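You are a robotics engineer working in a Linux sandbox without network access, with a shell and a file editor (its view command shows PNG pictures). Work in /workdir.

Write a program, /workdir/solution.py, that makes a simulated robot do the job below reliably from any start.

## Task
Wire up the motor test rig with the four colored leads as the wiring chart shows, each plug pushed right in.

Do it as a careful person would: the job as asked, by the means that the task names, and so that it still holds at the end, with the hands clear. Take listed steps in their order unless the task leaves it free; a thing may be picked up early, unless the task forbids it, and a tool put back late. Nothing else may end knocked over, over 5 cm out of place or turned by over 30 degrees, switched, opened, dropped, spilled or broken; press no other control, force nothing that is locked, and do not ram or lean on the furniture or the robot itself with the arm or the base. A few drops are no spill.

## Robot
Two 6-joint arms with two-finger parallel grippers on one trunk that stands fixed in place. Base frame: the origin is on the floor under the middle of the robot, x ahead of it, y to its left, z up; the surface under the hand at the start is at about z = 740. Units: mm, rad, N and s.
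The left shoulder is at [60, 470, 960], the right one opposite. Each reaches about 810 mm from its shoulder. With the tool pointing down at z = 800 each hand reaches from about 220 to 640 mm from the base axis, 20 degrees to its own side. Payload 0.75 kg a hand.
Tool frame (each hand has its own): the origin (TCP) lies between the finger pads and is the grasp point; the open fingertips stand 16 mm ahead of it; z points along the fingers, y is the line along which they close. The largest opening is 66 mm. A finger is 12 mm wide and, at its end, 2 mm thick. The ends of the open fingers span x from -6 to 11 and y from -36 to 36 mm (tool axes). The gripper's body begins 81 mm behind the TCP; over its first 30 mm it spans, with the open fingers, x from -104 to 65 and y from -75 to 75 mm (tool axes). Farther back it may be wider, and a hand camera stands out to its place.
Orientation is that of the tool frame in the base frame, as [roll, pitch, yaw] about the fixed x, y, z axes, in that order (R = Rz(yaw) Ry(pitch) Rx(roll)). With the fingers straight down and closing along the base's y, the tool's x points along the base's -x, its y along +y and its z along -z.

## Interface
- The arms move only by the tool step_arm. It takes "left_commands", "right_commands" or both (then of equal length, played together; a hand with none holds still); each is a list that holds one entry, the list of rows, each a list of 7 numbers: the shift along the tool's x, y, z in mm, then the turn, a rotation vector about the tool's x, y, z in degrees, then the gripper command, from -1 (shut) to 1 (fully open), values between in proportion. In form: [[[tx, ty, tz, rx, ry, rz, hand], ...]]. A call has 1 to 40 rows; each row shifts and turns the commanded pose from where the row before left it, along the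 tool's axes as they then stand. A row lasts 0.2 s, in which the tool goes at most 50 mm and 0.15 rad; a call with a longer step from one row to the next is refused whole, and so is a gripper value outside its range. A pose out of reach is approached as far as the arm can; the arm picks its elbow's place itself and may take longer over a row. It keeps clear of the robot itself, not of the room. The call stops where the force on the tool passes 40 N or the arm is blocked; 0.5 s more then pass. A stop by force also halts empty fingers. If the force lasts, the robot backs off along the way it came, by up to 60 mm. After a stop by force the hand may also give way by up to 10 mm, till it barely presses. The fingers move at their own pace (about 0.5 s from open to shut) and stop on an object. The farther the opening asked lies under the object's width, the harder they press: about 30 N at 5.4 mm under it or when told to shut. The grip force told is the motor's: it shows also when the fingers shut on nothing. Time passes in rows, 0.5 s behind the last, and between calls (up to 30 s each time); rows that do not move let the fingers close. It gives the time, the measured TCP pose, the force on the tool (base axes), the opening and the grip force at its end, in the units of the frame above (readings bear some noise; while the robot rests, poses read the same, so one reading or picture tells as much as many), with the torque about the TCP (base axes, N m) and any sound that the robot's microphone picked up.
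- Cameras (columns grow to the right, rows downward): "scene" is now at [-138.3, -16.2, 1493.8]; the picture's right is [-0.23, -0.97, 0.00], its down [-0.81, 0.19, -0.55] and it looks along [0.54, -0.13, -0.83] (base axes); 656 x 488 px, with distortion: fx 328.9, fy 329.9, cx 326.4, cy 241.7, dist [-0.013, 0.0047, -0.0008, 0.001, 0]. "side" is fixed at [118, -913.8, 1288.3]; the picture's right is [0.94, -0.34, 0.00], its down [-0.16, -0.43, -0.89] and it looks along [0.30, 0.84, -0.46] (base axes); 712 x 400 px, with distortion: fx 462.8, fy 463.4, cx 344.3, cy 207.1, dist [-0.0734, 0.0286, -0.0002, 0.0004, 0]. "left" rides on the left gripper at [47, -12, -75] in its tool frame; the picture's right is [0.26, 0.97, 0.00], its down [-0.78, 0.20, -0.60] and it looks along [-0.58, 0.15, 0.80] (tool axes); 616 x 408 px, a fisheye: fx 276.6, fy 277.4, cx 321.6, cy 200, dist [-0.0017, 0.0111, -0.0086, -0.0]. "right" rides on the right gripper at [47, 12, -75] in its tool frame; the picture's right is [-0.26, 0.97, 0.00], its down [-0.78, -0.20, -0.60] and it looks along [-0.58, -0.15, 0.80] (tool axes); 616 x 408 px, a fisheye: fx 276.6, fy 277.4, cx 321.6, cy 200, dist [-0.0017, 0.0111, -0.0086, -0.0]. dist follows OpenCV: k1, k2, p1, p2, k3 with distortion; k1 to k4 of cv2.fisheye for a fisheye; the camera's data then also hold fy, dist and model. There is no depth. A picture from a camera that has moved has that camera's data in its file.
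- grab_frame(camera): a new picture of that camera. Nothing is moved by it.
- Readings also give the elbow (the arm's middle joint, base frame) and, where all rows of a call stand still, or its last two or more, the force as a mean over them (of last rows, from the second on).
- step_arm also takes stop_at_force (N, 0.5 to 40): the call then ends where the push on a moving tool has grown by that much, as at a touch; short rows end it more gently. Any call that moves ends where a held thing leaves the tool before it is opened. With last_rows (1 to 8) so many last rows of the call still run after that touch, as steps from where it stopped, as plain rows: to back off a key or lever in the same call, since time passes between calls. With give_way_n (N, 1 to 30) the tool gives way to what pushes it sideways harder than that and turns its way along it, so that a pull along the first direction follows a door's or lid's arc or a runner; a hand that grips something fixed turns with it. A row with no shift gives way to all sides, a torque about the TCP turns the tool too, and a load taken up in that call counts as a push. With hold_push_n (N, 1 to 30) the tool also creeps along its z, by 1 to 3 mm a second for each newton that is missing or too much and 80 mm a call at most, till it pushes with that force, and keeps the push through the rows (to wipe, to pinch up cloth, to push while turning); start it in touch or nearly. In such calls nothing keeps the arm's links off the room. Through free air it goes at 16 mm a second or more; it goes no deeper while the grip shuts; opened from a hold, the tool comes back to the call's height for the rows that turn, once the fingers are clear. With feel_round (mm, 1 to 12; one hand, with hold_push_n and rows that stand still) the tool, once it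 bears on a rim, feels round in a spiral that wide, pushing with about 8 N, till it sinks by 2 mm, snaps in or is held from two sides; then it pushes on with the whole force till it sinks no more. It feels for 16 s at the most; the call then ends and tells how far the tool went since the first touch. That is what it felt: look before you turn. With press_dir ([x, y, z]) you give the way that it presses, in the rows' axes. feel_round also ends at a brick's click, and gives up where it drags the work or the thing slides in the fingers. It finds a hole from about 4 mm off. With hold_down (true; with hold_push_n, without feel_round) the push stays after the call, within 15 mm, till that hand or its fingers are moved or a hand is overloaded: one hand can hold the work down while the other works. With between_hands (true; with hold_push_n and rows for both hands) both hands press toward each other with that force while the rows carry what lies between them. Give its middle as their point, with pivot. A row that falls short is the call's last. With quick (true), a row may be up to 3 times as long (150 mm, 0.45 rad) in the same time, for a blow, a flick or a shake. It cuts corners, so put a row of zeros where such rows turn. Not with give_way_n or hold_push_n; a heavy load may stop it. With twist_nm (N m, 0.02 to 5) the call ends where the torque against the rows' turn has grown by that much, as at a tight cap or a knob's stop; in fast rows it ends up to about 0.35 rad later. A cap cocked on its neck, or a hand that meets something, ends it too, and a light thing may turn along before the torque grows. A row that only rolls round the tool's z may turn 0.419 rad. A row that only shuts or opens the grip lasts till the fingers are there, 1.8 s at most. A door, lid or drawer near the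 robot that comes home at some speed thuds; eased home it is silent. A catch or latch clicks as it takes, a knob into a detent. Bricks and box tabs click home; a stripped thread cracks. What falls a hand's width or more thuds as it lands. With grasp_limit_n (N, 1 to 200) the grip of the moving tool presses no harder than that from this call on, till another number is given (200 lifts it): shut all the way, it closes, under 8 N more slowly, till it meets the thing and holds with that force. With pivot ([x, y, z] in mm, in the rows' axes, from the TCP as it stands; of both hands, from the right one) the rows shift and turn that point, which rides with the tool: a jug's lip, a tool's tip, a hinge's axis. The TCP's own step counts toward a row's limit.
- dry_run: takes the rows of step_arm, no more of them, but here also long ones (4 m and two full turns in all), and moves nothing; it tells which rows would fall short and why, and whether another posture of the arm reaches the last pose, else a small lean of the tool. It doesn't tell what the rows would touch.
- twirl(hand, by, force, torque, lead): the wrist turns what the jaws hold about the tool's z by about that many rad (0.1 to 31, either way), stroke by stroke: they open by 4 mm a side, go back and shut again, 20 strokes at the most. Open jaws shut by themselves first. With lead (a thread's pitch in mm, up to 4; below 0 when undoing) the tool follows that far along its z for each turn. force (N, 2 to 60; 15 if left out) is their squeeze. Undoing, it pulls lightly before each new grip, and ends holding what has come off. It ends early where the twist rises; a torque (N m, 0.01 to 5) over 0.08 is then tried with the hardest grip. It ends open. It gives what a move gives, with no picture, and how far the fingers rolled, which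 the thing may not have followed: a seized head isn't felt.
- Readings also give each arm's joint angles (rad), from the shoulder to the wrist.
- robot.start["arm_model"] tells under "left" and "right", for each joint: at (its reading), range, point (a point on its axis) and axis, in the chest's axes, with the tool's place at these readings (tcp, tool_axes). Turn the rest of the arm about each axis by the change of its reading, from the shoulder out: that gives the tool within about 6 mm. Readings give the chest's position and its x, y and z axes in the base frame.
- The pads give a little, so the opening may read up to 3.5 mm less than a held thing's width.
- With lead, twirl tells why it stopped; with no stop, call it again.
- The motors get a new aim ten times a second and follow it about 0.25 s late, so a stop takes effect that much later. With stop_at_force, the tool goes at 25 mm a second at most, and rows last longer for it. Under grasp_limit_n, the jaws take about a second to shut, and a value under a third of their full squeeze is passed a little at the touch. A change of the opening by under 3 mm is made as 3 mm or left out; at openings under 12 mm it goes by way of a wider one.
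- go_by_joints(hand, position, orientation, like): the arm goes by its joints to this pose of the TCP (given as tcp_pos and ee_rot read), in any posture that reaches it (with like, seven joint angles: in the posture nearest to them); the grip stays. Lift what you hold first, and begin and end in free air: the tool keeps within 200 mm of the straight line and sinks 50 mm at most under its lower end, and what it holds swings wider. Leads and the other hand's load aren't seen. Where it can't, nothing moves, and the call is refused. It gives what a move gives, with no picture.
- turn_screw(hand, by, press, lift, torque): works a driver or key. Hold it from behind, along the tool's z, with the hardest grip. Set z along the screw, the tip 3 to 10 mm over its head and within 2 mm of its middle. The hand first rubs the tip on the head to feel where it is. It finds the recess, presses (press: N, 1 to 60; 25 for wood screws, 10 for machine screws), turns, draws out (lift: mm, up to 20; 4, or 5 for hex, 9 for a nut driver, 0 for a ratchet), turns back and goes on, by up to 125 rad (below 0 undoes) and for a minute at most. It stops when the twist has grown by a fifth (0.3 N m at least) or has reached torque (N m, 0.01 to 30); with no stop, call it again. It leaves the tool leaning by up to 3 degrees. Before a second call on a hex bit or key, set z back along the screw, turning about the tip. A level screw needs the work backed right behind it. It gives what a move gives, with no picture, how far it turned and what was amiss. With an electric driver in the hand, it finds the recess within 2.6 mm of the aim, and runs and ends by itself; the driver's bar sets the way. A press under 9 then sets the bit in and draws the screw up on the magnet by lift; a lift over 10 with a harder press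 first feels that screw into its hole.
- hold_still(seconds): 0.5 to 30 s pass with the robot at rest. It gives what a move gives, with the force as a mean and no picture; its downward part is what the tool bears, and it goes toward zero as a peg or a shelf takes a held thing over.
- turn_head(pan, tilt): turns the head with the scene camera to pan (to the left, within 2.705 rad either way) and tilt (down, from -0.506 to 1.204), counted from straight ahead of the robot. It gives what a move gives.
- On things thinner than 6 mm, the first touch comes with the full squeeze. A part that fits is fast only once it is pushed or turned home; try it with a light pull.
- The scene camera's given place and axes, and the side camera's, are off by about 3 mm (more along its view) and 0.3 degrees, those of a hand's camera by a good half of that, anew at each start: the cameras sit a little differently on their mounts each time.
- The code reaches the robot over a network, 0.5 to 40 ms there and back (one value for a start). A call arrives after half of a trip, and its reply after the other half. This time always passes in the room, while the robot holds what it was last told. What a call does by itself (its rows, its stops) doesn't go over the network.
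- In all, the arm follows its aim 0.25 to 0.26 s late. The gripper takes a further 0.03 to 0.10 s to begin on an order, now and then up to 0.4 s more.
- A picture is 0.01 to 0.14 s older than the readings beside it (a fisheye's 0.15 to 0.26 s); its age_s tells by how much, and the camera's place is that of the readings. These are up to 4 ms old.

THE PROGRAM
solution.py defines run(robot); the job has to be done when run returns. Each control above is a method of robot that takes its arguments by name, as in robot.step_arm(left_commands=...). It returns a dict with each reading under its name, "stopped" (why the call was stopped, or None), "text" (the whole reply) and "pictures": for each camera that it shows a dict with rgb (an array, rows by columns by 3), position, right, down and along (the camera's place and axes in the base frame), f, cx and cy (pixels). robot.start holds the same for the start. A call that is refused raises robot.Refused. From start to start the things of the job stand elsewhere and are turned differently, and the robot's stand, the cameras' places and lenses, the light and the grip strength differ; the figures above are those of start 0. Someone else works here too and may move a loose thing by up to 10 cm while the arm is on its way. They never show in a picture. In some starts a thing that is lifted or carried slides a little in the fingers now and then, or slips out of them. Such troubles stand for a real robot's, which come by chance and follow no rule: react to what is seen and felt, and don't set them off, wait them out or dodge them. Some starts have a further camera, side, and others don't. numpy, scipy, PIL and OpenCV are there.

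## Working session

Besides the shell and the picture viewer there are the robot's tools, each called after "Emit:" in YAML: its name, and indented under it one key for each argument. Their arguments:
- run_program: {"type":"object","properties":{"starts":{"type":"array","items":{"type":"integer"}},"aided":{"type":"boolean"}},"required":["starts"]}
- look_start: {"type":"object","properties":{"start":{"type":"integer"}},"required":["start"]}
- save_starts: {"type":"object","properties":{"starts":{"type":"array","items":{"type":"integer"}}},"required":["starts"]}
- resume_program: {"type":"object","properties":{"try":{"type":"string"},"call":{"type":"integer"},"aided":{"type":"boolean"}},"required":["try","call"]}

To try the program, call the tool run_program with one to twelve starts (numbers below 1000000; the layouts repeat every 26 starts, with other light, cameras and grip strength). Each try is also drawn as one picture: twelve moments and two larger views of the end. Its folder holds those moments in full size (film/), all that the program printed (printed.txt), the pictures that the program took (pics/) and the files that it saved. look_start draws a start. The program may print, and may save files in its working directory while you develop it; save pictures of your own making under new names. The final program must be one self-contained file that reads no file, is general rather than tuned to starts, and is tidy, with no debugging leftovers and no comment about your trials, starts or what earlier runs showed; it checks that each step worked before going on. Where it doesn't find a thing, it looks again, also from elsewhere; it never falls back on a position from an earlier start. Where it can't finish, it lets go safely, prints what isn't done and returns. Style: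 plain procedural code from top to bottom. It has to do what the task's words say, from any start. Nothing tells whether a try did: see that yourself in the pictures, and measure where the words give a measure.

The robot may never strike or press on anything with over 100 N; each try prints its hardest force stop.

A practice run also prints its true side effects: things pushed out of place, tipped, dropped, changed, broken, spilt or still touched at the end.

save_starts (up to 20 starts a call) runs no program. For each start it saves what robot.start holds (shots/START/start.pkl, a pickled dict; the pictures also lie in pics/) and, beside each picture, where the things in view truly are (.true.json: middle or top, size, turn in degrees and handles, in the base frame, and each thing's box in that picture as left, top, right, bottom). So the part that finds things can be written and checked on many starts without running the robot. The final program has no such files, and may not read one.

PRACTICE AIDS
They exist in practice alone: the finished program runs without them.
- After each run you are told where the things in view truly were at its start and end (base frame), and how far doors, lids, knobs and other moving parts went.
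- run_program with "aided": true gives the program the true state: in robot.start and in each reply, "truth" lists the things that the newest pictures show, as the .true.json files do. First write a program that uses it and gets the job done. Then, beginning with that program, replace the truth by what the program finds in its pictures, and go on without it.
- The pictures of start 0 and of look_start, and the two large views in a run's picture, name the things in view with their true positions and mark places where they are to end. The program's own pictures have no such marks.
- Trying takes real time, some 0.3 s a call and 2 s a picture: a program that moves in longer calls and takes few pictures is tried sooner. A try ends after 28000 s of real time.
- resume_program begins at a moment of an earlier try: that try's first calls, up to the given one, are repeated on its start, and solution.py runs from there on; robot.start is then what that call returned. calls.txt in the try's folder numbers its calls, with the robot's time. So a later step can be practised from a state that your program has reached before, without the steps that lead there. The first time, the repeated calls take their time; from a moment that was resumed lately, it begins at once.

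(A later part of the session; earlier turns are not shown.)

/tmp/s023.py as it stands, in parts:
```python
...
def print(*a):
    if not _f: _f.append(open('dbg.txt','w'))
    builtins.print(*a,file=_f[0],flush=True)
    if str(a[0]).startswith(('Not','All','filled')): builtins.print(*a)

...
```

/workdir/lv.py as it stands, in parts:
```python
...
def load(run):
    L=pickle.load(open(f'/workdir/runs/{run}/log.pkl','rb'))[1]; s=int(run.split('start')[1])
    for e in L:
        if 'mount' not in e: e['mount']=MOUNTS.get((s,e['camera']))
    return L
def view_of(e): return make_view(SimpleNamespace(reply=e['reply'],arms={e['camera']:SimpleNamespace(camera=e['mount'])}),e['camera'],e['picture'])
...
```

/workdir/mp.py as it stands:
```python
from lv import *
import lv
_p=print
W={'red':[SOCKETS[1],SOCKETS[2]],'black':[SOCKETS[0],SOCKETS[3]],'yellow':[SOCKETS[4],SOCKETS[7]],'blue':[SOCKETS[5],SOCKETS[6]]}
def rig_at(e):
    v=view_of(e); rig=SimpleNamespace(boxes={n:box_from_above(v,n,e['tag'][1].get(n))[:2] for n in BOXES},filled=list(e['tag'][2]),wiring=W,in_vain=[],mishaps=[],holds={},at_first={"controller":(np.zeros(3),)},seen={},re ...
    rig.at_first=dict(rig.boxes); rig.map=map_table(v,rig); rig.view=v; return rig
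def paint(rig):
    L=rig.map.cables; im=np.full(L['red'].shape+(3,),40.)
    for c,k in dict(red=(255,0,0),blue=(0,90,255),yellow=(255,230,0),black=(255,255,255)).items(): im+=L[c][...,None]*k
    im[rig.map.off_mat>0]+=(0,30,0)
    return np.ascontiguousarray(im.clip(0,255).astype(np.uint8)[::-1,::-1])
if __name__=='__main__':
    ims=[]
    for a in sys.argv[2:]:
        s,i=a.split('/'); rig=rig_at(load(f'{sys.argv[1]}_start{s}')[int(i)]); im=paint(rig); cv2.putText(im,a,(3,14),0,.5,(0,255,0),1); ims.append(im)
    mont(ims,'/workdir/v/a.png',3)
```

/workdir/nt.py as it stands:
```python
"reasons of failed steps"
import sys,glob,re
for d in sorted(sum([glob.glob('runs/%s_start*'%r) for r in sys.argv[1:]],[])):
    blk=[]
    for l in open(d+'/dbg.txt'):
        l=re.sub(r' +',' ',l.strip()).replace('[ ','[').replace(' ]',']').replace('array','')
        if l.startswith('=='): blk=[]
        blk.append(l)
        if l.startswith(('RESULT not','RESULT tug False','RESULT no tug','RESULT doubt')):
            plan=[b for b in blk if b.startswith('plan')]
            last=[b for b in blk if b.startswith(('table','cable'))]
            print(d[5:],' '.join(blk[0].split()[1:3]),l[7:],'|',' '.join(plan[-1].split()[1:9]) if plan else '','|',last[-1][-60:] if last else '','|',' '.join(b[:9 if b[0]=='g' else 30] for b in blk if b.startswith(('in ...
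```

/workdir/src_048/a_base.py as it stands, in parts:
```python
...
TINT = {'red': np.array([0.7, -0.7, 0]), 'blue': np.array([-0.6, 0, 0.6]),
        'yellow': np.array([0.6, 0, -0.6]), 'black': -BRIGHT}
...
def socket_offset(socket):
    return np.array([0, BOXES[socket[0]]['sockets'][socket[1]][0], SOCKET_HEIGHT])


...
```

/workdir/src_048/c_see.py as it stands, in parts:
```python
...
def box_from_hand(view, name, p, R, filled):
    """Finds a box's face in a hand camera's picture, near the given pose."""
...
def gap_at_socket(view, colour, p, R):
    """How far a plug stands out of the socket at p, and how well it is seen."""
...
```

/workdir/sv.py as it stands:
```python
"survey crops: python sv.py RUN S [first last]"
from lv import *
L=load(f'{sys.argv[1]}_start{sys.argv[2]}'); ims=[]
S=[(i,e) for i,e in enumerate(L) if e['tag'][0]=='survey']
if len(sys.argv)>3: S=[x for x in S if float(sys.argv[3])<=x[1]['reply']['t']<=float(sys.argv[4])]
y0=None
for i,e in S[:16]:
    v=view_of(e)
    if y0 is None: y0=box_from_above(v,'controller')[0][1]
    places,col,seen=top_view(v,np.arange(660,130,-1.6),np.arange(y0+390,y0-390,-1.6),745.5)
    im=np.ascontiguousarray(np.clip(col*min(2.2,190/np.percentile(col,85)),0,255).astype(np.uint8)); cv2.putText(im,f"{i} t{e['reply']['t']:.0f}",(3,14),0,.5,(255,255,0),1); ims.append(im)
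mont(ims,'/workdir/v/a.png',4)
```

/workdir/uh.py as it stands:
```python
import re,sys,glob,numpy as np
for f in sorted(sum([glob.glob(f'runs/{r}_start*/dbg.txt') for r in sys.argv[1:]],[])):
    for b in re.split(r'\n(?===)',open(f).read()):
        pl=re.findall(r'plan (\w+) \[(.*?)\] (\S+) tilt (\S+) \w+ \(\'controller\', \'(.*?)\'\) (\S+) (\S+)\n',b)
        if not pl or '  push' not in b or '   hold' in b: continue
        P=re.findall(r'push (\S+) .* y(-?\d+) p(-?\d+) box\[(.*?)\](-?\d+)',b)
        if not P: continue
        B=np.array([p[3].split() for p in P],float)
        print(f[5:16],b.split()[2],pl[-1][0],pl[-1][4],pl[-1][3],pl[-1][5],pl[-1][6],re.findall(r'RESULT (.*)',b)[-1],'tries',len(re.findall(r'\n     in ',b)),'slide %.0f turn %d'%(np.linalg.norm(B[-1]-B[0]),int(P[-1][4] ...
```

```bash
cd /workdir && cat lv.py | head -60; cat hw.py | head -40
```

```text
"log viewer: python lv.py RUN idx,idx.. [zoom]  (re-runs the vision of each logged look and draws it)"
import sys,glob,builtins
exec(''.join(open('/workdir/src/'+f).read() for f in('a_base.py','b_arm.py','c_see.py','d_job.py')))
from mont import mont
MOUNTS=pickle.load(open('/workdir/mounts.pkl','rb'))
def load(run):
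    L=pickle.load(open(f'/workdir/runs/{run}/log.pkl','rb'))[1]; s=int(run.split('start')[1])
    for e in L:
        if 'mount' not in e: e['mount']=MOUNTS.get((s,e['camera']))
    return L
def view_of(e): return make_view(SimpleNamespace(reply=e['reply'],arms={e['camera']:SimpleNamespace(camera=e['mount'])}),e['camera'],e['picture'])
def redo(e):
    v=view_of(e); t=e['tag']; o=None
    if t[0] in('hover','near'): o=plug_on_table(v,t[1],t[2],50 if t[0]=='hover' else 20)
    if t[0]=='held': o=plug_in_hand(v,t[1],t[2])
    if t[0]=='box': o=box_from_hand(v,t[1][0],*t[2],[])
    if t[0] in('socket','home'): h=plug_in_hand(v,t[1],t[5]); tcp,T=v['tool']; o=h,socket_from_hand(v,t[2],t[3],t[4],(tcp+T@h[0][0],T@h[0][1]),t[6] if len(t)>6 else 6)
    if t[0]=='again': o=socket_from_hand(v,t[2],t[3],t[4],t[5],8)
    if t[0]=='check':
        p,Q,s=box_from_hand(v,t[2][0],*t[3],[t[2]]); o=gap_at_socket(v,t[1],p+Q@socket_offset(t[2]),Q)
    return v,o
def draw(v,k,crop=None,dots=True):
    g=min(2.2,190/np.percentile(v['image'],85)); im=cv2.resize(np.clip(v['image']*g,0,255).astype(np.uint8),None,fx=k,fy=k,interpolation=cv2.INTER_CUBIC)
    if dots:
      for c in cv2.findContours((v['clear']>.5).astype(np.uint8),cv2.RETR_LIST,cv2.CHAIN_APPROX_SIMPLE)[0]: cv2.polylines(im,[((c+.5)*k).astype(np.int32)],True,(0,200,255),1)
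      for d in v.get('dbg',[]):
        for u,w,r in zip(d['u'],d['w0'],d['r']): cv2.circle(im,(int(round((u[0]+.5)*k-.5)),int(round((u[1]+.5)*k-.5))),1 if k>=2 else 0,(0,255,0) if w>.3 and abs(r)<1 else (255,0,255),-1)
    if crop: im=im[int(crop[1]*k):int(crop[3]*k),int(crop[0]*k):int(crop[2]*k)]
    return np.ascontiguousarray(im)
if __name__=='__main__':
    L=load(sys.argv[1])
    if len(sys.argv)==2: print(' '.join(f"{i}:{e['tag'][0]}" for i,e in enumerate(L))); sys.exit()
    mode=sys.argv[3] if len(sys.argv)>3 else 'f'; ims=[]
    for i in eval('list(np.r_['+sys.argv[2]+'])'):
        e=L[i]; v,o=redo(e); x=305 if e['camera']=='left' else 325
        if mode[0]=='f': im=draw(v,1,None,mode[-1]!='n')
        elif mode[0]=='s': im=draw(v,2,(130,190,530,400),mode[-1]!='n')
        elif mode[0]=='m': im=draw(v,2,(200,20,440,260),mode[-1]!='n')
        else: im=draw(v,3,(x-50,70,x+50,240),mode[-1]!='n')
        sh=' %.2f %.2f'%(o[0][1],o[1][2]) if e['tag'][0] in('socket','home') else ' %.2f'%o[-1] if e['tag'][0] in('held','box','check') else ''
        cv2.putText(im,f"{i} {e['tag'][0]}"+sh,(3,14),0,.5,(255,255,0),1); ims.append(im)
    mont(ims,'/workdir/v/a.png',min(len(ims),dict(f=3,m=4,z=6,s=2)[mode[0]]))
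from mp import *
import io, contextlib, multiprocessing as mpr
def one(a):
    r,s,t,lab=a; run=f'{r}_start{s}'; L=load(run); model=pickle.load(open(f'runs/{run}/log.pkl','rb'))[0]
    st={'arm_model':model,'chest axes':np.eye(3),'chest position':np.array(L[0]['reply']['chest position'])}
    bot=SimpleNamespace(arms={h:make_arm(st,h) for h in HANDS})
    e=min((e for e in L if e['tag'][0]=='survey'),key=lambda e:abs(e['reply']['t']-t))
    with contextlib.redirect_stdout(io.StringIO()):
        rig=rig_at(e); k=('controller',lab); p,R=socket_pose(rig,k); o=[]
        for hand in HANDS:
            free=held=(np.inf,)
            for tilt,roll in itertools.product((0.25,0.35,0.45,0.55,0.62),(0,0.15,-0.15,0.3,-0.3,0.45,-0.45)):
                home,T=seat_pose(p,R,tilt,roll); poses=[(home-back*R[:,0],T) for back in(0,40,88)]+[(p+R@OVER_SOCKET,T)]
                c=strain(bot.arms[hand],rig,poses)+3*abs(roll)+6*abs(tilt-.42)
                if c<np.inf:
                    h=best_hold(bot,rig,OTHER[hand],(home,T))[0]; free=min(free,(round(c,1),tilt,roll)); held=min(held,(round(c+.4*h,1),tilt,roll,round(h,1)))
            o.append(f'{hand[0]} free {free[0]} held {held if held[0]<99 else None} nholds {len(rig.holds.get(OTHER[hand],[]))}')
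    return f'{a} ctl {rig.boxes["controller"][0][:2]} '+' | '.join(o).replace('np.float64','')
C=[('040',26,625,'OUT A'),('040',26,838,'IN-'),('040',27,613,'OUT A'),('040',32,659,'OUT A'),('040',33,515,'OUT A'),('040',38,696,'OUT A'),('040',38,1166,'IN-'),('040',41,738,'OUT A'),('040',45,636,'IN-'),('040',45,915,'OUT A'),('040',47,535,'OUT A'),('040',49,635,'IN-'),('041',27,602,'IN-'),('041',30,552,'OUT A'),('041',30,957,'IN-'),('041',44,786,'IN-'),('041',50,531,'IN-'),('041',51,549,'IN-')]
if __name__=='__main__':
  with mpr.Pool(2) as P:
    for r in P.imap(one,C): print(r,flush=True)
```

```bash
cd /workdir && sed -i 's/best_hold(bot,rig,OTHER\[hand\],(home,T))\[0\]/best_hold(bot,rig,OTHER[hand],(home,T),36)[0]/' hw.py && python - <<'E'
import re
s=open('hw.py').read()
s=re.sub(r"C=\[.*\]\n","C=[('048',208,821,'IN-'),('048',208,533,'OUT A'),('047',131,593,'IN-'),('047',122,634,'OUT A'),('040',30,957,'IN-'),('047',64,1135,'IN-')]\n",s)
open('hw.py','w').write(s)
E
python hw.py; python uh.py 048; python nt.py 048 | cut -c1-250 | grep -v start208 | head -50
```

```text
('048', 208, 821, 'IN-') ctl [526.3 -95.2] l free 9.9 held ((10.7), 0.62, -0.3, (2.0)) nholds 572 | r free 0.5 held None nholds 45
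('048', 208, 533, 'OUT A') ctl [526.5 -95.2] l free inf held None nholds 0 | r free 0.5 held ((7.5), 0.62, 0.15, (9.8)) nholds 42
('047', 131, 593, 'IN-') ctl [476.1 -87.6] l free 4.1 held ((4.8), 0.45, -0.15, (1.7)) nholds 770 | r free 0.5 held None nholds 91
('047', 122, 634, 'OUT A') ctl [495.4  55.3] l free 0.7 held None nholds 116 | r free 2.3 held ((3.0), 0.55, 0, (1.7)) nholds 734
('040', 30, 957, 'IN-') ctl [518.4 -96.6] l free 11.1 held ((11.9), 0.62, -0.45, (2.0)) nholds 479 | r free 0.5 held None nholds 41
('047', 64, 1135, 'IN-') ctl [ 541.8 -106.9] l free inf held None nholds 0 | r free 0.5 held None nholds 23
048_start20 821 right IN- 0.45 0 4.9 not in True tries 1 slide 12 turn -1 p ['-1'] max 11
048_start20 1017 right IN- 0.45 0 7.5 not in True tries 1 slide 9 turn 0 p ['-1'] max 13
048_start21 589 right OUT A 0.45 0 5.0 not in True tries 1 slide 11 turn 5 p ['1'] max 13
048_start21 546 right OUT A 0.45 0 5.1 in OUT A tries 1 slide 6 turn 3 p ['0'] max 13
048_start22 849 right OUT A 0.45 0 4.6 in OUT A tries 1 slide 8 turn 5 p ['2'] max 9
048_start22 1147 right IN- 0.45 0 7.9 in IN- tries 1 slide 2 turn 0 p ['-1'] max 13
048_start22 988 left IN- 0.45 0 5.2 in IN- tries 1 slide 5 turn -3 p ['-2'] max 13
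048_start22 824 left OUT A 0.35 0 6.5 in OUT A tries 1 slide 6 turn 2 p ['0'] max 13
048_start23 605 left IN- 0.45 0 4.8 not in True tries 1 slide 11 turn -7 p ['-6'] max 11
048_start23 668 left IN- 0.45 0 4.7 in IN- tries 1 slide 2 turn -1 p ['3'] max 11
048_start212 yellow 395 not taken | right [364. 108. 745.5] 20 tilt 0.55 False | 0.6 p0.06', '[357.3 114.2 747.7] 18 m2.70 s0.78 r0.0 p0.27'] | in the way {'red': 39}
048_start214 yellow 589 not in True | right [428. -26. 745.5] 60 tilt 0.45 False | 0.6 p0.00', '[426.1 -18.7 742.8] 62 m2.70 s0.78 r0.0 p0.24'] | grip 10.0
048_start220 red 104 not taken | right [456. -94. 745.5] -20 tilt 0.25 False | .0 p0.24', '[442.5 -96. 743.1] -24 m2.75 s0.73 r-0.6 p0.29'] | in the way {'blue': 116}
048_start220 blue 199 not taken | right [480. -114. 745.5] -20 tilt 0.45 False |  p0.26', '[474.3 -120.2 742.2] -23 m2.67 s0.69 r-0.6 p0.03'] | in the way {'red': 63}
048_start220 red 215 not taken | right [484. -94. 745.5] 0 tilt 0.25 False | 0.0 p0.19', '[474.4 -99.3 745.4] 8 m2.67 s0.82 r-0.6 p0.01'] | in the way {'blue': 116}
048_start220 blue 235 not taken | right [480. -114. 745.5] -20 tilt 0.45 False |  p0.32', '[476.1 -121.1 741.7] -23 m2.67 s0.71 r-0.6 p0.06'] | in the way {'red': 72}
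048_start220 red 252 not taken | right [484. -94. 745.5] 0 tilt 0.25 False | 0.0 p0.23', '[477.6 -99.1 742.7] 8 m2.52 s0.73 r-0.6 p0.05'] | in the way {'blue': 136}
048_start220 blue 307 not taken | right [462. -148. 745.5] -10 tilt 0.45 False |  p0.22', '[458.9 -154.8 741.5] -17 m2.64 s0.69 r-0.6 p0.07'] | in the way {'red': 71}
048_start220 red 323 not taken | right [466. -126. 745.5] 10 tilt 0.4 False | .6 p0.02', '[459.6 -129.8 744.9] 17 m2.53 s0.83 r0.0 p0.29'] | in the way {'blue': 142}
048_start220 blue 342 not taken | right [464. -150. 745.5] -20 tilt 0.45 False |  p0.24', '[459.1 -154.6 742.4] -20 m2.66 s0.76 r-0.6 p0.26'] | in the way {'red': 73}
048_start220 red 358 not taken | right [466. -126. 745.5] 10 tilt 0.4 False | .6 p0.05', '[458.1 -130.1 746.1] 18 m2.53 s0.80 r0.0 p0.28'] | in the way {'blue': 116}
048_start220 blue 378 tug False | right [348. -204. 745.5] -90 tilt 0.25 False | 8. -200. 745.5] -100 s0.81', '[352. -232. 745.5] -70 s0.27'] | grip 0.0 
048_start220 yellow 709 not taken | left [404. 92. 745.5] -30 tilt 0.25 False | .0 p0.26', '[393.5 88.1 743.2] -28 m2.67 s0.69 r-0.6 p0.32'] | in the way {'red': 25}
048_start226 red 210 not in False | left [368. 102. 745.5] -10 tilt 0.45 False | 0.6 p-0.02', '[373.6 96.2 747.8] -9 m2.80 s0.80 r0.0 p0.24'] | grip 10.0 ! left 237 ['heard: thud', 'st
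048_start226 red 243 not taken | left [418. 118. 745.5] 10 tilt 0.45 False | .6 p-0.01', '[422.7 112.4 749.7] 12 m2.80 s0.82 r0.0 p0.27'] | in the way {'yellow': 42}
048_start226 yellow 307 not taken | right [312. -90. 745.5] -70 tilt 0.45 False | 6 p0.03', '[316.6 -112.6 746.3] -82 m2.73 s0.77 r0.0 p0.29'] | in the way {'blue': 35}
048_start226 yellow 327 not taken | right [312. -90. 745.5] -70 tilt 0.45 False | 6 p0.03', '[316.5 -110.1 747.5] -82 m2.76 s0.78 r0.0 p0.25'] | in the way {'blue': 41}
048_start226 yellow 346 not taken | left [408. 230. 745.5] 40 tilt 0.12 True | 0.0 p0.27', '[406.5 224.9 739.1] 46 m2.70 s0.67 r0.6 p0.10'] | in the way {'red': 28}
048_start226 red 369 not taken | left [390. 174. 745.5] 10 tilt 0.62 False | r0.0 p0.25', '[395.4 166. 749.8] 12 m2.69 s0.65 r0.6 p0.01'] | in the way {'yellow': 37}
048_start226 yellow 387 not taken | left [408. 230. 745.5] 40 tilt 0.12 True | 0.6 p0.30', '[405.9 221.8 731.6] 46 m2.76 s0.73 r0.6 p0.06'] | in the way {'red': 20}
048_start226 red 517 not taken | left [400. 184. 745.5] 30 tilt 0.62 False | r0.6 p0.05', '[409. 175.7 750.2] 26 m2.63 s0.75 r0.0 p0.25'] | in the way {'yellow': 50}
048_start226 yellow 532 not taken | right [310. -86. 745.5] -80 tilt 0.35 False |  p0.03', '[316.6 -110.6 743.6] -86 m2.64 s0.70 r-0.6 p0.28'] | in the way {'blue': 43}
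048_start226 red 552 not taken | left [400. 184. 745.5] 30 tilt 0.62 False | .0 p0.27', '[402.5 173.9 750.7] 25 m2.62 s0.64 r0.6 p-0.02'] | in the way {'yellow': 49}
048_start226 yellow 566 not taken | right [310. -86. 745.5] -80 tilt 0.35 False |  p0.03', '[316.7 -110.4 743.9] -87 m2.64 s0.71 r-0.6 p0.28'] | in the way {'blue': 41}
048_start226 red 627 not taken | left [380. 256. 745.5] 10 tilt 0.62 False | r-0.6 p0.04', '[385.3 244.5 749.] 0 m2.60 s0.72 r0.0 p0.22'] | in the way {'yellow': 120}
048_start226 red 685 not taken | left [390. 246. 745.5] 30 tilt 0.62 False | .0 p0.26', '[389.9 235.2 752.1] 30 m2.57 s0.58 r-0.6 p0.04'] | in the way {'yellow': 143}
048_start227 red 318 not taken | left [456. 242. 745.5] 0 tilt 0.55 False | 0.6 p0.04', '[449.8 238.6 747.7] -4 m2.70 s0.84 r0.0 p0.22'] | in the way {'yellow': 16}
048_start227 yellow 637 not taken | left [440. 76. 745.5] 40 tilt 0.45 False | r0.6 p0.04', '[437.6 74.7 746.6] 41 m2.79 s0.82 r0.0 p0.24'] | in the way {'blue': 39}
048_start227 yellow 654 not taken | left [440. 76. 745.5] 40 tilt 0.45 False | 0.6 p-0.02', '[435.6 72.5 748.2] 41 m2.81 s0.82 r0.0 p0.22'] | in the way {'blue': 36}
048_start227 yellow 706 not taken | right [382. -46. 745.5] 50 tilt 0.4 False | 0.0 p0.26', '[387.2 -48.5 733.1] 57 m2.62 s0.69 r0.6 p0.07'] | in the way {'blue': 57}
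048_start227 yellow 724 not taken | right [380. -46. 745.5] 60 tilt 0.4 False | 0.6 p0.25', '[372.1 -66.5 751.3] 52 m2.52 s0.42 r0.0 p0.00'] | in the way {'blue': 44}
048_start231 black 605 not in True | left [312. 106. 745.5] -130 tilt 0.45 False |  p0.02', '[303.8 102.6 747.3] -133 m2.62 s0.55 r0.0 p-0.00'] | grip 10.0
048_start232 black 395 not taken | right [358. -118. 745.5] 20 tilt 0.25 False | .6 p0.14', '[371.5 -120.6 742.6] 19 m2.48 s0.70 r0.0 p0.33'] | in the way {'blue': 16}
048_start232 black 582 not taken | left [340.9 187.8 745.5] -110 tilt 0.45 False | .0 p0.00', '[359. 195.7 750.1] -108 m2.64 s0.69 r0.6 p0.29'] | in the way {'red': 25}
048_start232 black 607 not taken | left [340.8 187.5 745.5] -110 tilt 0.45 False |  p-0.00', '[358.4 194.2 748.9] -108 m2.59 s0.69 r0.6 p0.28'] | in the way {'red': 25}
048_start233 black 422 not taken | left [304. 54. 745.5] 70 tilt 0.35 False | r0.0 p0.27', '[303.9 52.1 741.8] 76 m2.09 s0.65 r0.6 p0.07'] | in the way {'red': 16}
```

```bash
cd /workdir && cat > ge.py <<'E'
from lv import *
import io, contextlib, multiprocessing as mpr
COL={'+':'red','IN+':'red','-':'black','IN-':'black','OUT A':'yellow','M2':'yellow','OUT B':'blue','M1':'blue'}
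def one(run):
    L=load(run); out=[]
    with contextlib.redirect_stdout(io.StringIO()):
        filled=[]
        for e in L:
            t=e['tag']
            if t[0]=='survey': filled=t[2]
            if t[0]=='box' and t[1] not in filled:
                v=view_of(e); p,Q,s=box_from_hand(v,t[1][0],*t[2],filled)
                if s>0.5: out.append((t[1][1],'empty',*gap_at_socket(v,COL[t[1][1]],p+Q@socket_offset(t[1]),Q),run,round(e['reply']['t'])))
            if t[0]=='check':
                v=view_of(e); p,Q,s=box_from_hand(v,t[2][0],*t[3],filled+[t[2]])
                if s>0.5: out.append((t[2][1],'full',*gap_at_socket(v,t[1],p+Q@socket_offset(t[2]),Q),run,round(e['reply']['t'])))
    return out
if __name__=='__main__':
    runs=[r[5:] for r in sorted(glob.glob('runs/048_start*'))][:8]
    with mpr.Pool(2) as P: R=sum(P.map(one,runs),[])
    for lab in COL:
        for kind in('empty','full'):
            S=[r for r in R if r[0]==lab and r[1]==kind]
            print(lab,kind,' '.join('%.0f/%.2f'%(r[2],r[3]) for r in S))
E
time python ge.py
```

```text
+ empty -4/0.23 -3/0.13 -4/0.22 -4/0.10 -3/0.14 -4/0.18 -4/0.25 -4/0.17
+ full -0/1.00 1/1.00 1/1.00 0/1.00 0/1.00 1/1.00 1/1.00 0/0.94 1/1.00 -0/0.91 -0/1.00 2/1.00 -4/0.61 0/1.00 -0/1.00
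IN+ empty -4/0.23 -4/0.18 -5/0.22 -4/0.32 -3/0.14 -3/0.33 -4/0.24 17/0.03
IN+ full 0/1.00 1/0.96 0/1.00 1/1.00 1/1.00 1/1.00 1/1.00 0/1.00 0/1.00 1/0.82 1/1.00 0/1.00 0/1.00 1/1.00 2/0.85
- empty 4/0.11 0/0.18 9/0.21 0/0.30 12/0.34 0/0.16 0/0.29 -0/0.14
- full -0/0.82 0/0.80 -0/0.84 0/0.84 -0/0.85 1/0.87 -0/0.87 0/0.82 1/0.85 0/0.87 1/0.87 -0/0.83 0/0.82 -1/0.82 -0/0.85
IN- empty 10/0.22 -1/0.18 11/0.37 11/0.24 -0/0.20 1/0.17 12/0.21 9/0.39 1/0.15 11/0.26
IN- full 0/0.72 1/0.84 0/0.74 1/0.85 0/0.67 1/0.69 1/0.70 1/0.57 0/0.65 1/0.81 1/0.69 1/0.81 1/0.65 1/0.57
OUT A empty -3/0.07 -3/0.14 -2/0.00 -3/0.09 -3/0.06 -3/0.07 -3/0.03 6/0.00 18/0.00
OUT A full 0/1.00 1/1.00 1/1.00 1/1.00 -0/0.52 0/1.00 1/1.00 1/1.00 1/1.00 1/1.00 1/1.00 1/0.98 1/1.00 0/1.00 1/0.91
M2 empty 8/0.21 9/0.18 9/0.17 9/0.26 9/0.19 9/0.33 8/0.09 10/0.27
M2 full 1/1.00 1/1.00 1/1.00 -1/1.00 -0/1.00 -0/1.00 -0/1.00 -0/0.75 0/0.93 -0/1.00 -1/1.00 2/1.00 0/1.00 0/1.00 0/1.00
OUT B empty 9/0.03 11/0.09 10/0.03 2/0.06 10/0.05 7/0.57 -2/0.01 6/0.35
OUT B full 1/1.00 0/0.98 0/1.00 0/1.00 0/1.00 0/1.00 0/1.00 0/0.98 0/1.00 0/1.00 1/0.75 -0/0.75 -0/0.69 0/1.00 0/0.98
M1 empty -5/0.19 -2/0.06 -4/0.18 -5/0.22 -5/0.22 -3/0.09 2/0.12 4/0.56
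M1 full -0/0.67 -0/1.00 2/0.93 -0/1.00 0/1.00 1/0.96 2/1.00 0/0.98 1/1.00 1/1.00 3/1.00 -1/0.73 -0/1.00 -0/1.00 -0/0.96
real	0m50.545s
user	1m23.958s
sys	0m10.997s
```

```bash
cd /workdir && sed -n 169,186p runs/048_start208/dbg.txt | cut -c1-200; cat > ld.py <<'E'
from lv import *
import re
# true distances between the two plugs of a colour, at surveys
best=[]
for run in sorted(glob.glob('runs/04[78]_start*')):
    for e in load(run[5:]):
        if e['tag'][0]=='survey':
            T=e['reply'].get('truth',[])
            for c in TINT:
                P=[np.array(x['centre']) for x in T if x['name']==c+' plug']
                if len(P)==2: best.append((round(np.linalg.norm((P[0]-P[1])[:2])),run[5:],round(e['reply']['t']),c,P[0][2],P[1][2]))
print(sorted(best)[::-1][:12])
E
python ld.py; python sv.py 048 208 670 680
```

```text
== black 630 [(array([ 460., -436.]), 10, 1.22), (array([ 442., -348.]), 10, 1.21)]
 plan right [ 460.  -436.   745.5] 10 tilt 0.25 False ('supply', '-') (array([314. ,  72. , 745.5]), 60) 5.7
   table black ['[ 452.8 -435.6  748. ] 11 m2.90 s1.00 r0.0 p-0.00', '[ 450.  -435.6  755.1] 10 m2.72 s1.00 r0.0 p0.24', '[ 459.8 -435.1  736.8] 9 m2.57 s0.80 r-0.6 p0.05']
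   table black ['[ 453.7 -440.3  747. ] 11 m3.06 s0.98 r0.0 p-0.00', '[ 451.8 -440.   751.2] 9 m2.88 s0.98 r0.0 p0.19', '[ 453.3 -440.6  747.5] 10 m2.84 s0.89 r-0.6 p0.02']
   table black ['[ 454.2 -442.1  745.8] 10 m2.94 s0.84 r0.0 p0.00', '[ 455.9 -442.3  744.2] 8 m2.68 s0.71 r-0.6 p0.05', '[ 456.5 -442.1  746.7] 11 m2.67 s0.75 r0.0 p0.28']
   down [-1.1  0.  -1.4] -4.5 [-11.4  -2.1  25.4] 2.7
   grip 10.0 31.4 [-0.3 -0.9 -0.5] [ 0.7 -0.2  4.3]
RESULT relay
   down [1.3 0.4 0.7] -3.0 [-0.7 -3.2 12.4] 1.9
== black 677 [(array([ 366., -278.]), -80, 1.24), (array([310.,  80.]), 90, 0.99)]
 plan left [310.   80.  745.5] 90 tilt 0.35 False ('supply', '-') -0.15 1.7
   table black ['[315.   84.2 746.8] 84 m2.59 s1.00 r0.0 p-0.00', '[314.7  87.3 742.6] 85 m2.35 s0.89 r0.6 p0.02', '[315.   86.6 747.1] 83 m2.21 s0.80 r0.0 p0.29']
   table black ['[312.7  82.  746.5] 84 m2.99 s0.98 r0.0 p-0.00', '[312.5  82.4 746.3] 85 m2.73 s0.85 r0.6 p0.01', '[312.7  84.7 747.1] 83 m2.52 s0.69 r0.0 p0.29']
   table black ['[311.6  85.4 745.9] 81 m2.51 s0.56 r0.0 p0.00', '[311.4  84.5 747.3] 82 m2.44 s0.67 r0.0 p0.29', '[312.2  86.1 745.5] 78 m2.35 s0.53 r-0.6 p0.09']
   down [ 0.7 -0.7 -0.2] -4.5 [-1.4  1.5  9.5] 1.6
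   grip 10.0 32.3 [-0.1  0.2  0.1] [-3.5  6.7  2.7]
   draw 220 341.36828863022856 0.4
   box - [-3.3  1.6 -1.3] [ 1.7 -0.8 -1.9] 0.53
[(370, '047_start116', 907, 'black', np.float64(745.0), np.float64(745.0)), (369, '048_start208', 677, 'black', np.float64(745.0), np.float64(745.0)), (369, '047_start64', 1135, 'black', np.float64(745.0), np.float64(745.0)), (347, '047_start56', 757, 'black', np.float64(745.0), np.float64(747.0)), (343, '048_start212', 702, 'black', np.float64(745.0), np.float64(745.0)), (339, '048_start226', 409, 'yellow', np.float64(745.0), np.float64(745.0)), (339, '048_start226', 387, 'yellow', np.float64(745.0), np.float64(745.0)), (339, '048_start226', 369, 'yellow', np.float64(745.0), np.float64(745.0)), (339, '048_start226', 346, 'yellow', np.float64(745.0), np.float64(745.0)), (339, '048_start226', 327, 'yellow', np.float64(745.0), np.float64(745.0)), (339, '048_start226', 307, 'yellow', np.float64(745.0), np.float64(745.0)), (336, '048_start214', 852, 'black', np.float64(745.0), np.float64(745.0))]
048_start208 black 821 not in True | right [376. -84. 745.5] -50 tilt 0.45 False | 6 p0.32', '[360.8 -87.2 743.7] -49 m2.72 s0.55 r0.0 p-0.00'] | grip 10.0
048_start208 black 943 not in True | right [498. -64. 745.5] 10 tilt 0.62 False | 0.6 p0.05', '[506.9 -72. 733.1] 22 m2.06 s0.45 r-0.6 p0.10'] | grip 10.0
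048_start208 black 1017 not in True | right [488. -64. 745.5] 10 tilt 0.45 False | r0.0 p0.00', '[474.4 -74.2 743.3] 6 m2.57 s0.71 r0.6 p0.32'] | grip 10.0
048_start208 black 1139 tug False | right [428. -62. 745.5] -30 tilt 0.25 False | [400. -81. 745.5] -50 s0.67', '[445. -101. 745.5] -0 s0.34'] | grip 0.0 
048_start208 black 1176 tug False | right [458. -82. 745.5] -180 tilt 0.55 True | 4. -95. 745.5] -220 s0.62', '[468. -102. 745.5] -170 s0.42'] | 
048_start208 black 1312 tug False | right [484. -80. 745.5] -180 tilt 0.55 True | 76. -78. 745.5] -180 s0.75', '[446. -72. 745.5] -210 s0.39'] | grip 4.0 
048_start208 black 1346 not taken | left [546.9 465.7 745.5] 0 tilt 0.25 False | table black [] | 
048_start208 black 1424 tug False | right [460. -78. 745.5] -180 tilt 0.55 True | 3. -97. 745.5] -220 s0.77', '[470. -106. 745.5] -180 s0.56'] | 
048_start208 black 1440 tug False | right [430. -66. 745.5] -40 tilt 0.25 False | 393. -80. 745.5] -60 s0.84', '[412. -105. 745.5] -40 s0.52'] | grip 0.0 
048_start208 black 1470 tug False | right [486. -78. 745.5] -170 tilt 0.4 True | 69. -78. 745.5] -170 s0.82', '[438. -79. 745.5] -180 s0.50'] | grip 4.8 
048_start208 black 1502 not taken | left [561.8 480.9 745.5] 3 tilt 0.25 False | 0.0 p0.32', '[534.9 473.3 743.7] 75 m0.90 s0.45 r0.6 p0.06'] | 
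048_start208 black 1562 tug False | right [456. -82. 745.5] -180 tilt 0.55 True | 7. -93. 745.5] -230 s0.55', '[461. -106. 745.5] -190 s0.46'] | grip 0.2 
048_start208 black 1596 tug False | right [476. -98. 745.5] -180 tilt 0.55 True | . -108. 745.5] -180 s1.00', '[441. -104. 745.5] -200 s0.52'] | grip 4.2 
048_start208 black 1632 tug False | right [444. -104. 745.5] -180 tilt 0.4 True | . -118. 745.5] -190 s0.86', '[419. -103. 745.5] -230 s0.63'] | grip 0.0 
048_start212 yellow 395 not taken | right [364. 108. 745.5] 20 tilt 0.55 False | 0.6 p0.06', '[357.3 114.2 747.7] 18 m2.70 s0.78 r0.0 p0.27'] | in the way {'red': 39}
048_start214 yellow 589 not in True | right [428. -26. 745.5] 60 tilt 0.45 False | 0.6 p0.00', '[426.1 -18.7 742.8] 62 m2.70 s0.78 r0.0 p0.24'] | grip 10.0
048_start220 red 104 not taken | right [456. -94. 745.5] -20 tilt 0.25 False | .0 p0.24', '[442.5 -96. 743.1] -24 m2.75 s0.73 r-0.6 p0.29'] | in the way {'blue': 116}
048_start220 blue 199 not taken | right [480. -114. 745.5] -20 tilt 0.45 False |  p0.26', '[474.3 -120.2 742.2] -23 m2.67 s0.69 r-0.6 p0.03'] | in the way {'red': 63}
048_start220 red 215 not taken | right [484. -94. 745.5] 0 tilt 0.25 False | 0.0 p0.19', '[474.4 -99.3 745.4] 8 m2.67 s0.82 r-0.6 p0.01'] | in the way {'blue': 116}
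048_start220 blue 235 not taken | right [480. -114. 745.5] -20 tilt 0.45 False |  p0.32', '[476.1 -121.1 741.7] -23 m2.67 s0.71 r-0.6 p0.06'] | in the way {'red': 72}
048_start220 red 252 not taken | right [484. -94. 745.5] 0 tilt 0.25 False | 0.0 p0.23', '[477.6 -99.1 742.7] 8 m2.52 s0.73 r-0.6 p0.05'] | in the way {'blue': 136}
048_start220 blue 307 not taken | right [462. -148. 745.5] -10 tilt 0.45 False |  p0.22', '[458.9 -154.8 741.5] -17 m2.64 s0.69 r-0.6 p0.07'] | in the way {'red': 71}
048_start220 red 323 not taken | right [466. -126. 745.5] 10 tilt 0.4 False | .6 p0.02', '[459.6 -129.8 744.9] 17 m2.53 s0.83 r0.0 p0.29'] | in the way {'blue': 142}
048_start220 blue 342 not taken | right [464. -150. 745.5] -20 tilt 0.45 False |  p0.24', '[459.1 -154.6 742.4] -20 m2.66 s0.76 r-0.6 p0.26'] | in the way {'red': 73}
048_start220 red 358 not taken | right [466. -126. 745.5] 10 tilt 0.4 False | .6 p0.05', '[458.1 -130.1 746.1] 18 m2.53 s0.80 r0.0 p0.28'] | in the way {'blue': 116}
048_start220 blue 378 tug False | right [348. -204. 745.5] -90 tilt 0.25 False | 8. -200. 745.5] -100 s0.81', '[352. -232. 745.5] -70 s0.27'] | grip 0.0 
048_start220 yellow 709 not taken | left [404. 92. 745.5] -30 tilt 0.25 False | .0 p0.26', '[393.5 88.1 743.2] -28 m2.67 s0.69 r-0.6 p0.32'] | in the way {'red': 25}
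048_start226 red 210 not in False | left [368. 102. 745.5] -10 tilt 0.45 False | 0.6 p-0.02', '[373.6 96.2 747.8] -9 m2.80 s0.80 r0.0 p0.24'] | grip 10.0 ! left 237 ['heard: thud', 'st
048_start226 red 243 not taken | left [418. 118. 745.5] 10 tilt 0.45 False | .6 p-0.01', '[422.7 112.4 749.7] 12 m2.80 s0.82 r0.0 p0.27'] | in the way {'yellow': 42}
048_start226 yellow 307 not taken | right [312. -90. 745.5] -70 tilt 0.45 False | 6 p0.03', '[316.6 -112.6 746.3] -82 m2.73 s0.77 r0.0 p0.29'] | in the way {'blue': 35}
048_start226 yellow 327 not taken | right [312. -90. 745.5] -70 tilt 0.45 False | 6 p0.03', '[316.5 -110.1 747.5] -82 m2.76 s0.78 r0.0 p0.25'] | in the way {'blue': 41}
048_start226 yellow 346 not taken | left [408. 230. 745.5] 40 tilt 0.12 True | 0.0 p0.27', '[406.5 224.9 739.1] 46 m2.70 s0.67 r0.6 p0.10'] | in the way {'red': 28}
048_start226 red 369 not taken | left [390. 174. 745.5] 10 tilt 0.62 False | r0.0 p0.25', '[395.4 166. 749.8] 12 m2.69 s0.65 r0.6 p0.01'] | in the way {'yellow': 37}
048_start226 yellow 387 not taken | left [408. 230. 745.5] 40 tilt 0.12 True | 0.6 p0.30', '[405.9 221.8 731.6] 46 m2.76 s0.73 r0.6 p0.06'] | in the way {'red': 20}
048_start226 red 517 not taken | left [400. 184. 745.5] 30 tilt 0.62 False | r0.6 p0.05', '[409. 175.7 750.2] 26 m2.63 s0.75 r0.0 p0.25'] | in the way {'yellow': 50}
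048_start226 yellow 532 not taken | right [310. -86. 745.5] -80 tilt 0.35 False |  p0.03', '[316.6 -110.6 743.6] -86 m2.64 s0.70 r-0.6 p0.28'] | in the way {'blue': 43}
048_start226 red 552 not taken | left [400. 184. 745.5] 30 tilt 0.62 False | .0 p0.27', '[402.5 173.9 750.7] 25 m2.62 s0.64 r0.6 p-0.02'] | in the way {'yellow': 49}
048_start226 yellow 566 not taken | right [310. -86. 745.5] -80 tilt 0.35 False |  p0.03', '[316.7 -110.4 743.9] -87 m2.64 s0.71 r-0.6 p0.28'] | in the way {'blue': 41}
048_start226 red 627 not taken | left [380. 256. 745.5] 10 tilt 0.62 False | r-0.6 p0.04', '[385.3 244.5 749.] 0 m2.60 s0.72 r0.0 p0.22'] | in the way {'yellow': 120}
048_start226 red 685 not taken | left [390. 246. 745.5] 30 tilt 0.62 False | .0 p0.26', '[389.9 235.2 752.1] 30 m2.57 s0.58 r-0.6 p0.04'] | in the way {'yellow': 143}
048_start227 red 318 not taken | left [456. 242. 745.5] 0 tilt 0.55 False | 0.6 p0.04', '[449.8 238.6 747.7] -4 m2.70 s0.84 r0.0 p0.22'] | in the way {'yellow': 16}
048_start227 yellow 637 not taken | left [440. 76. 745.5] 40 tilt 0.45 False | r0.6 p0.04', '[437.6 74.7 746.6] 41 m2.79 s0.82 r0.0 p0.24'] | in the way {'blue': 39}
048_start227 yellow 654 not taken | left [440. 76. 745.5] 40 tilt 0.45 False | 0.6 p-0.02', '[435.6 72.5 748.2] 41 m2.81 s0.82 r0.0 p0.22'] | in the way {'blue': 36}
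048_start227 yellow 706 not taken | right [382. -46. 745.5] 50 tilt 0.4 False | 0.0 p0.26', '[387.2 -48.5 733.1] 57 m2.62 s0.69 r0.6 p0.07'] | in the way {'blue': 57}
048_start227 yellow 724 not taken | right [380. -46. 745.5] 60 tilt 0.4 False | 0.6 p0.25', '[372.1 -66.5 751.3] 52 m2.52 s0.42 r0.0 p0.00'] | in the way {'blue': 44}
048_start231 black 605 not in True | left [312. 106. 745.5] -130 tilt 0.45 False |  p0.02', '[303.8 102.6 747.3] -133 m2.62 s0.55 r0.0 p-0.00'] | grip 10.0
048_start232 black 395 not taken | right [358. -118. 745.5] 20 tilt 0.25 False | .6 p0.14', '[371.5 -120.6 742.6] 19 m2.48 s0.70 r0.0 p0.33'] | in the way {'blue': 16}
048_start232 black 582 not taken | left [340.9 187.8 745.5] -110 tilt 0.45 False | .0 p0.00', '[359. 195.7 750.1] -108 m2.64 s0.69 r0.6 p0.29'] | in the way {'red': 25}
048_start232 black 607 not taken | left [340.8 187.5 745.5] -110 tilt 0.45 False |  p-0.00', '[358.4 194.2 748.9] -108 m2.59 s0.69 r0.6 p0.28'] | in the way {'red': 25}
048_start233 black 422 not taken | left [304. 54. 745.5] 70 tilt 0.35 False | r0.0 p0.27', '[303.9 52.1 741.8] 76 m2.09 s0.65 r0.6 p0.07'] | in the way {'red': 16}
```

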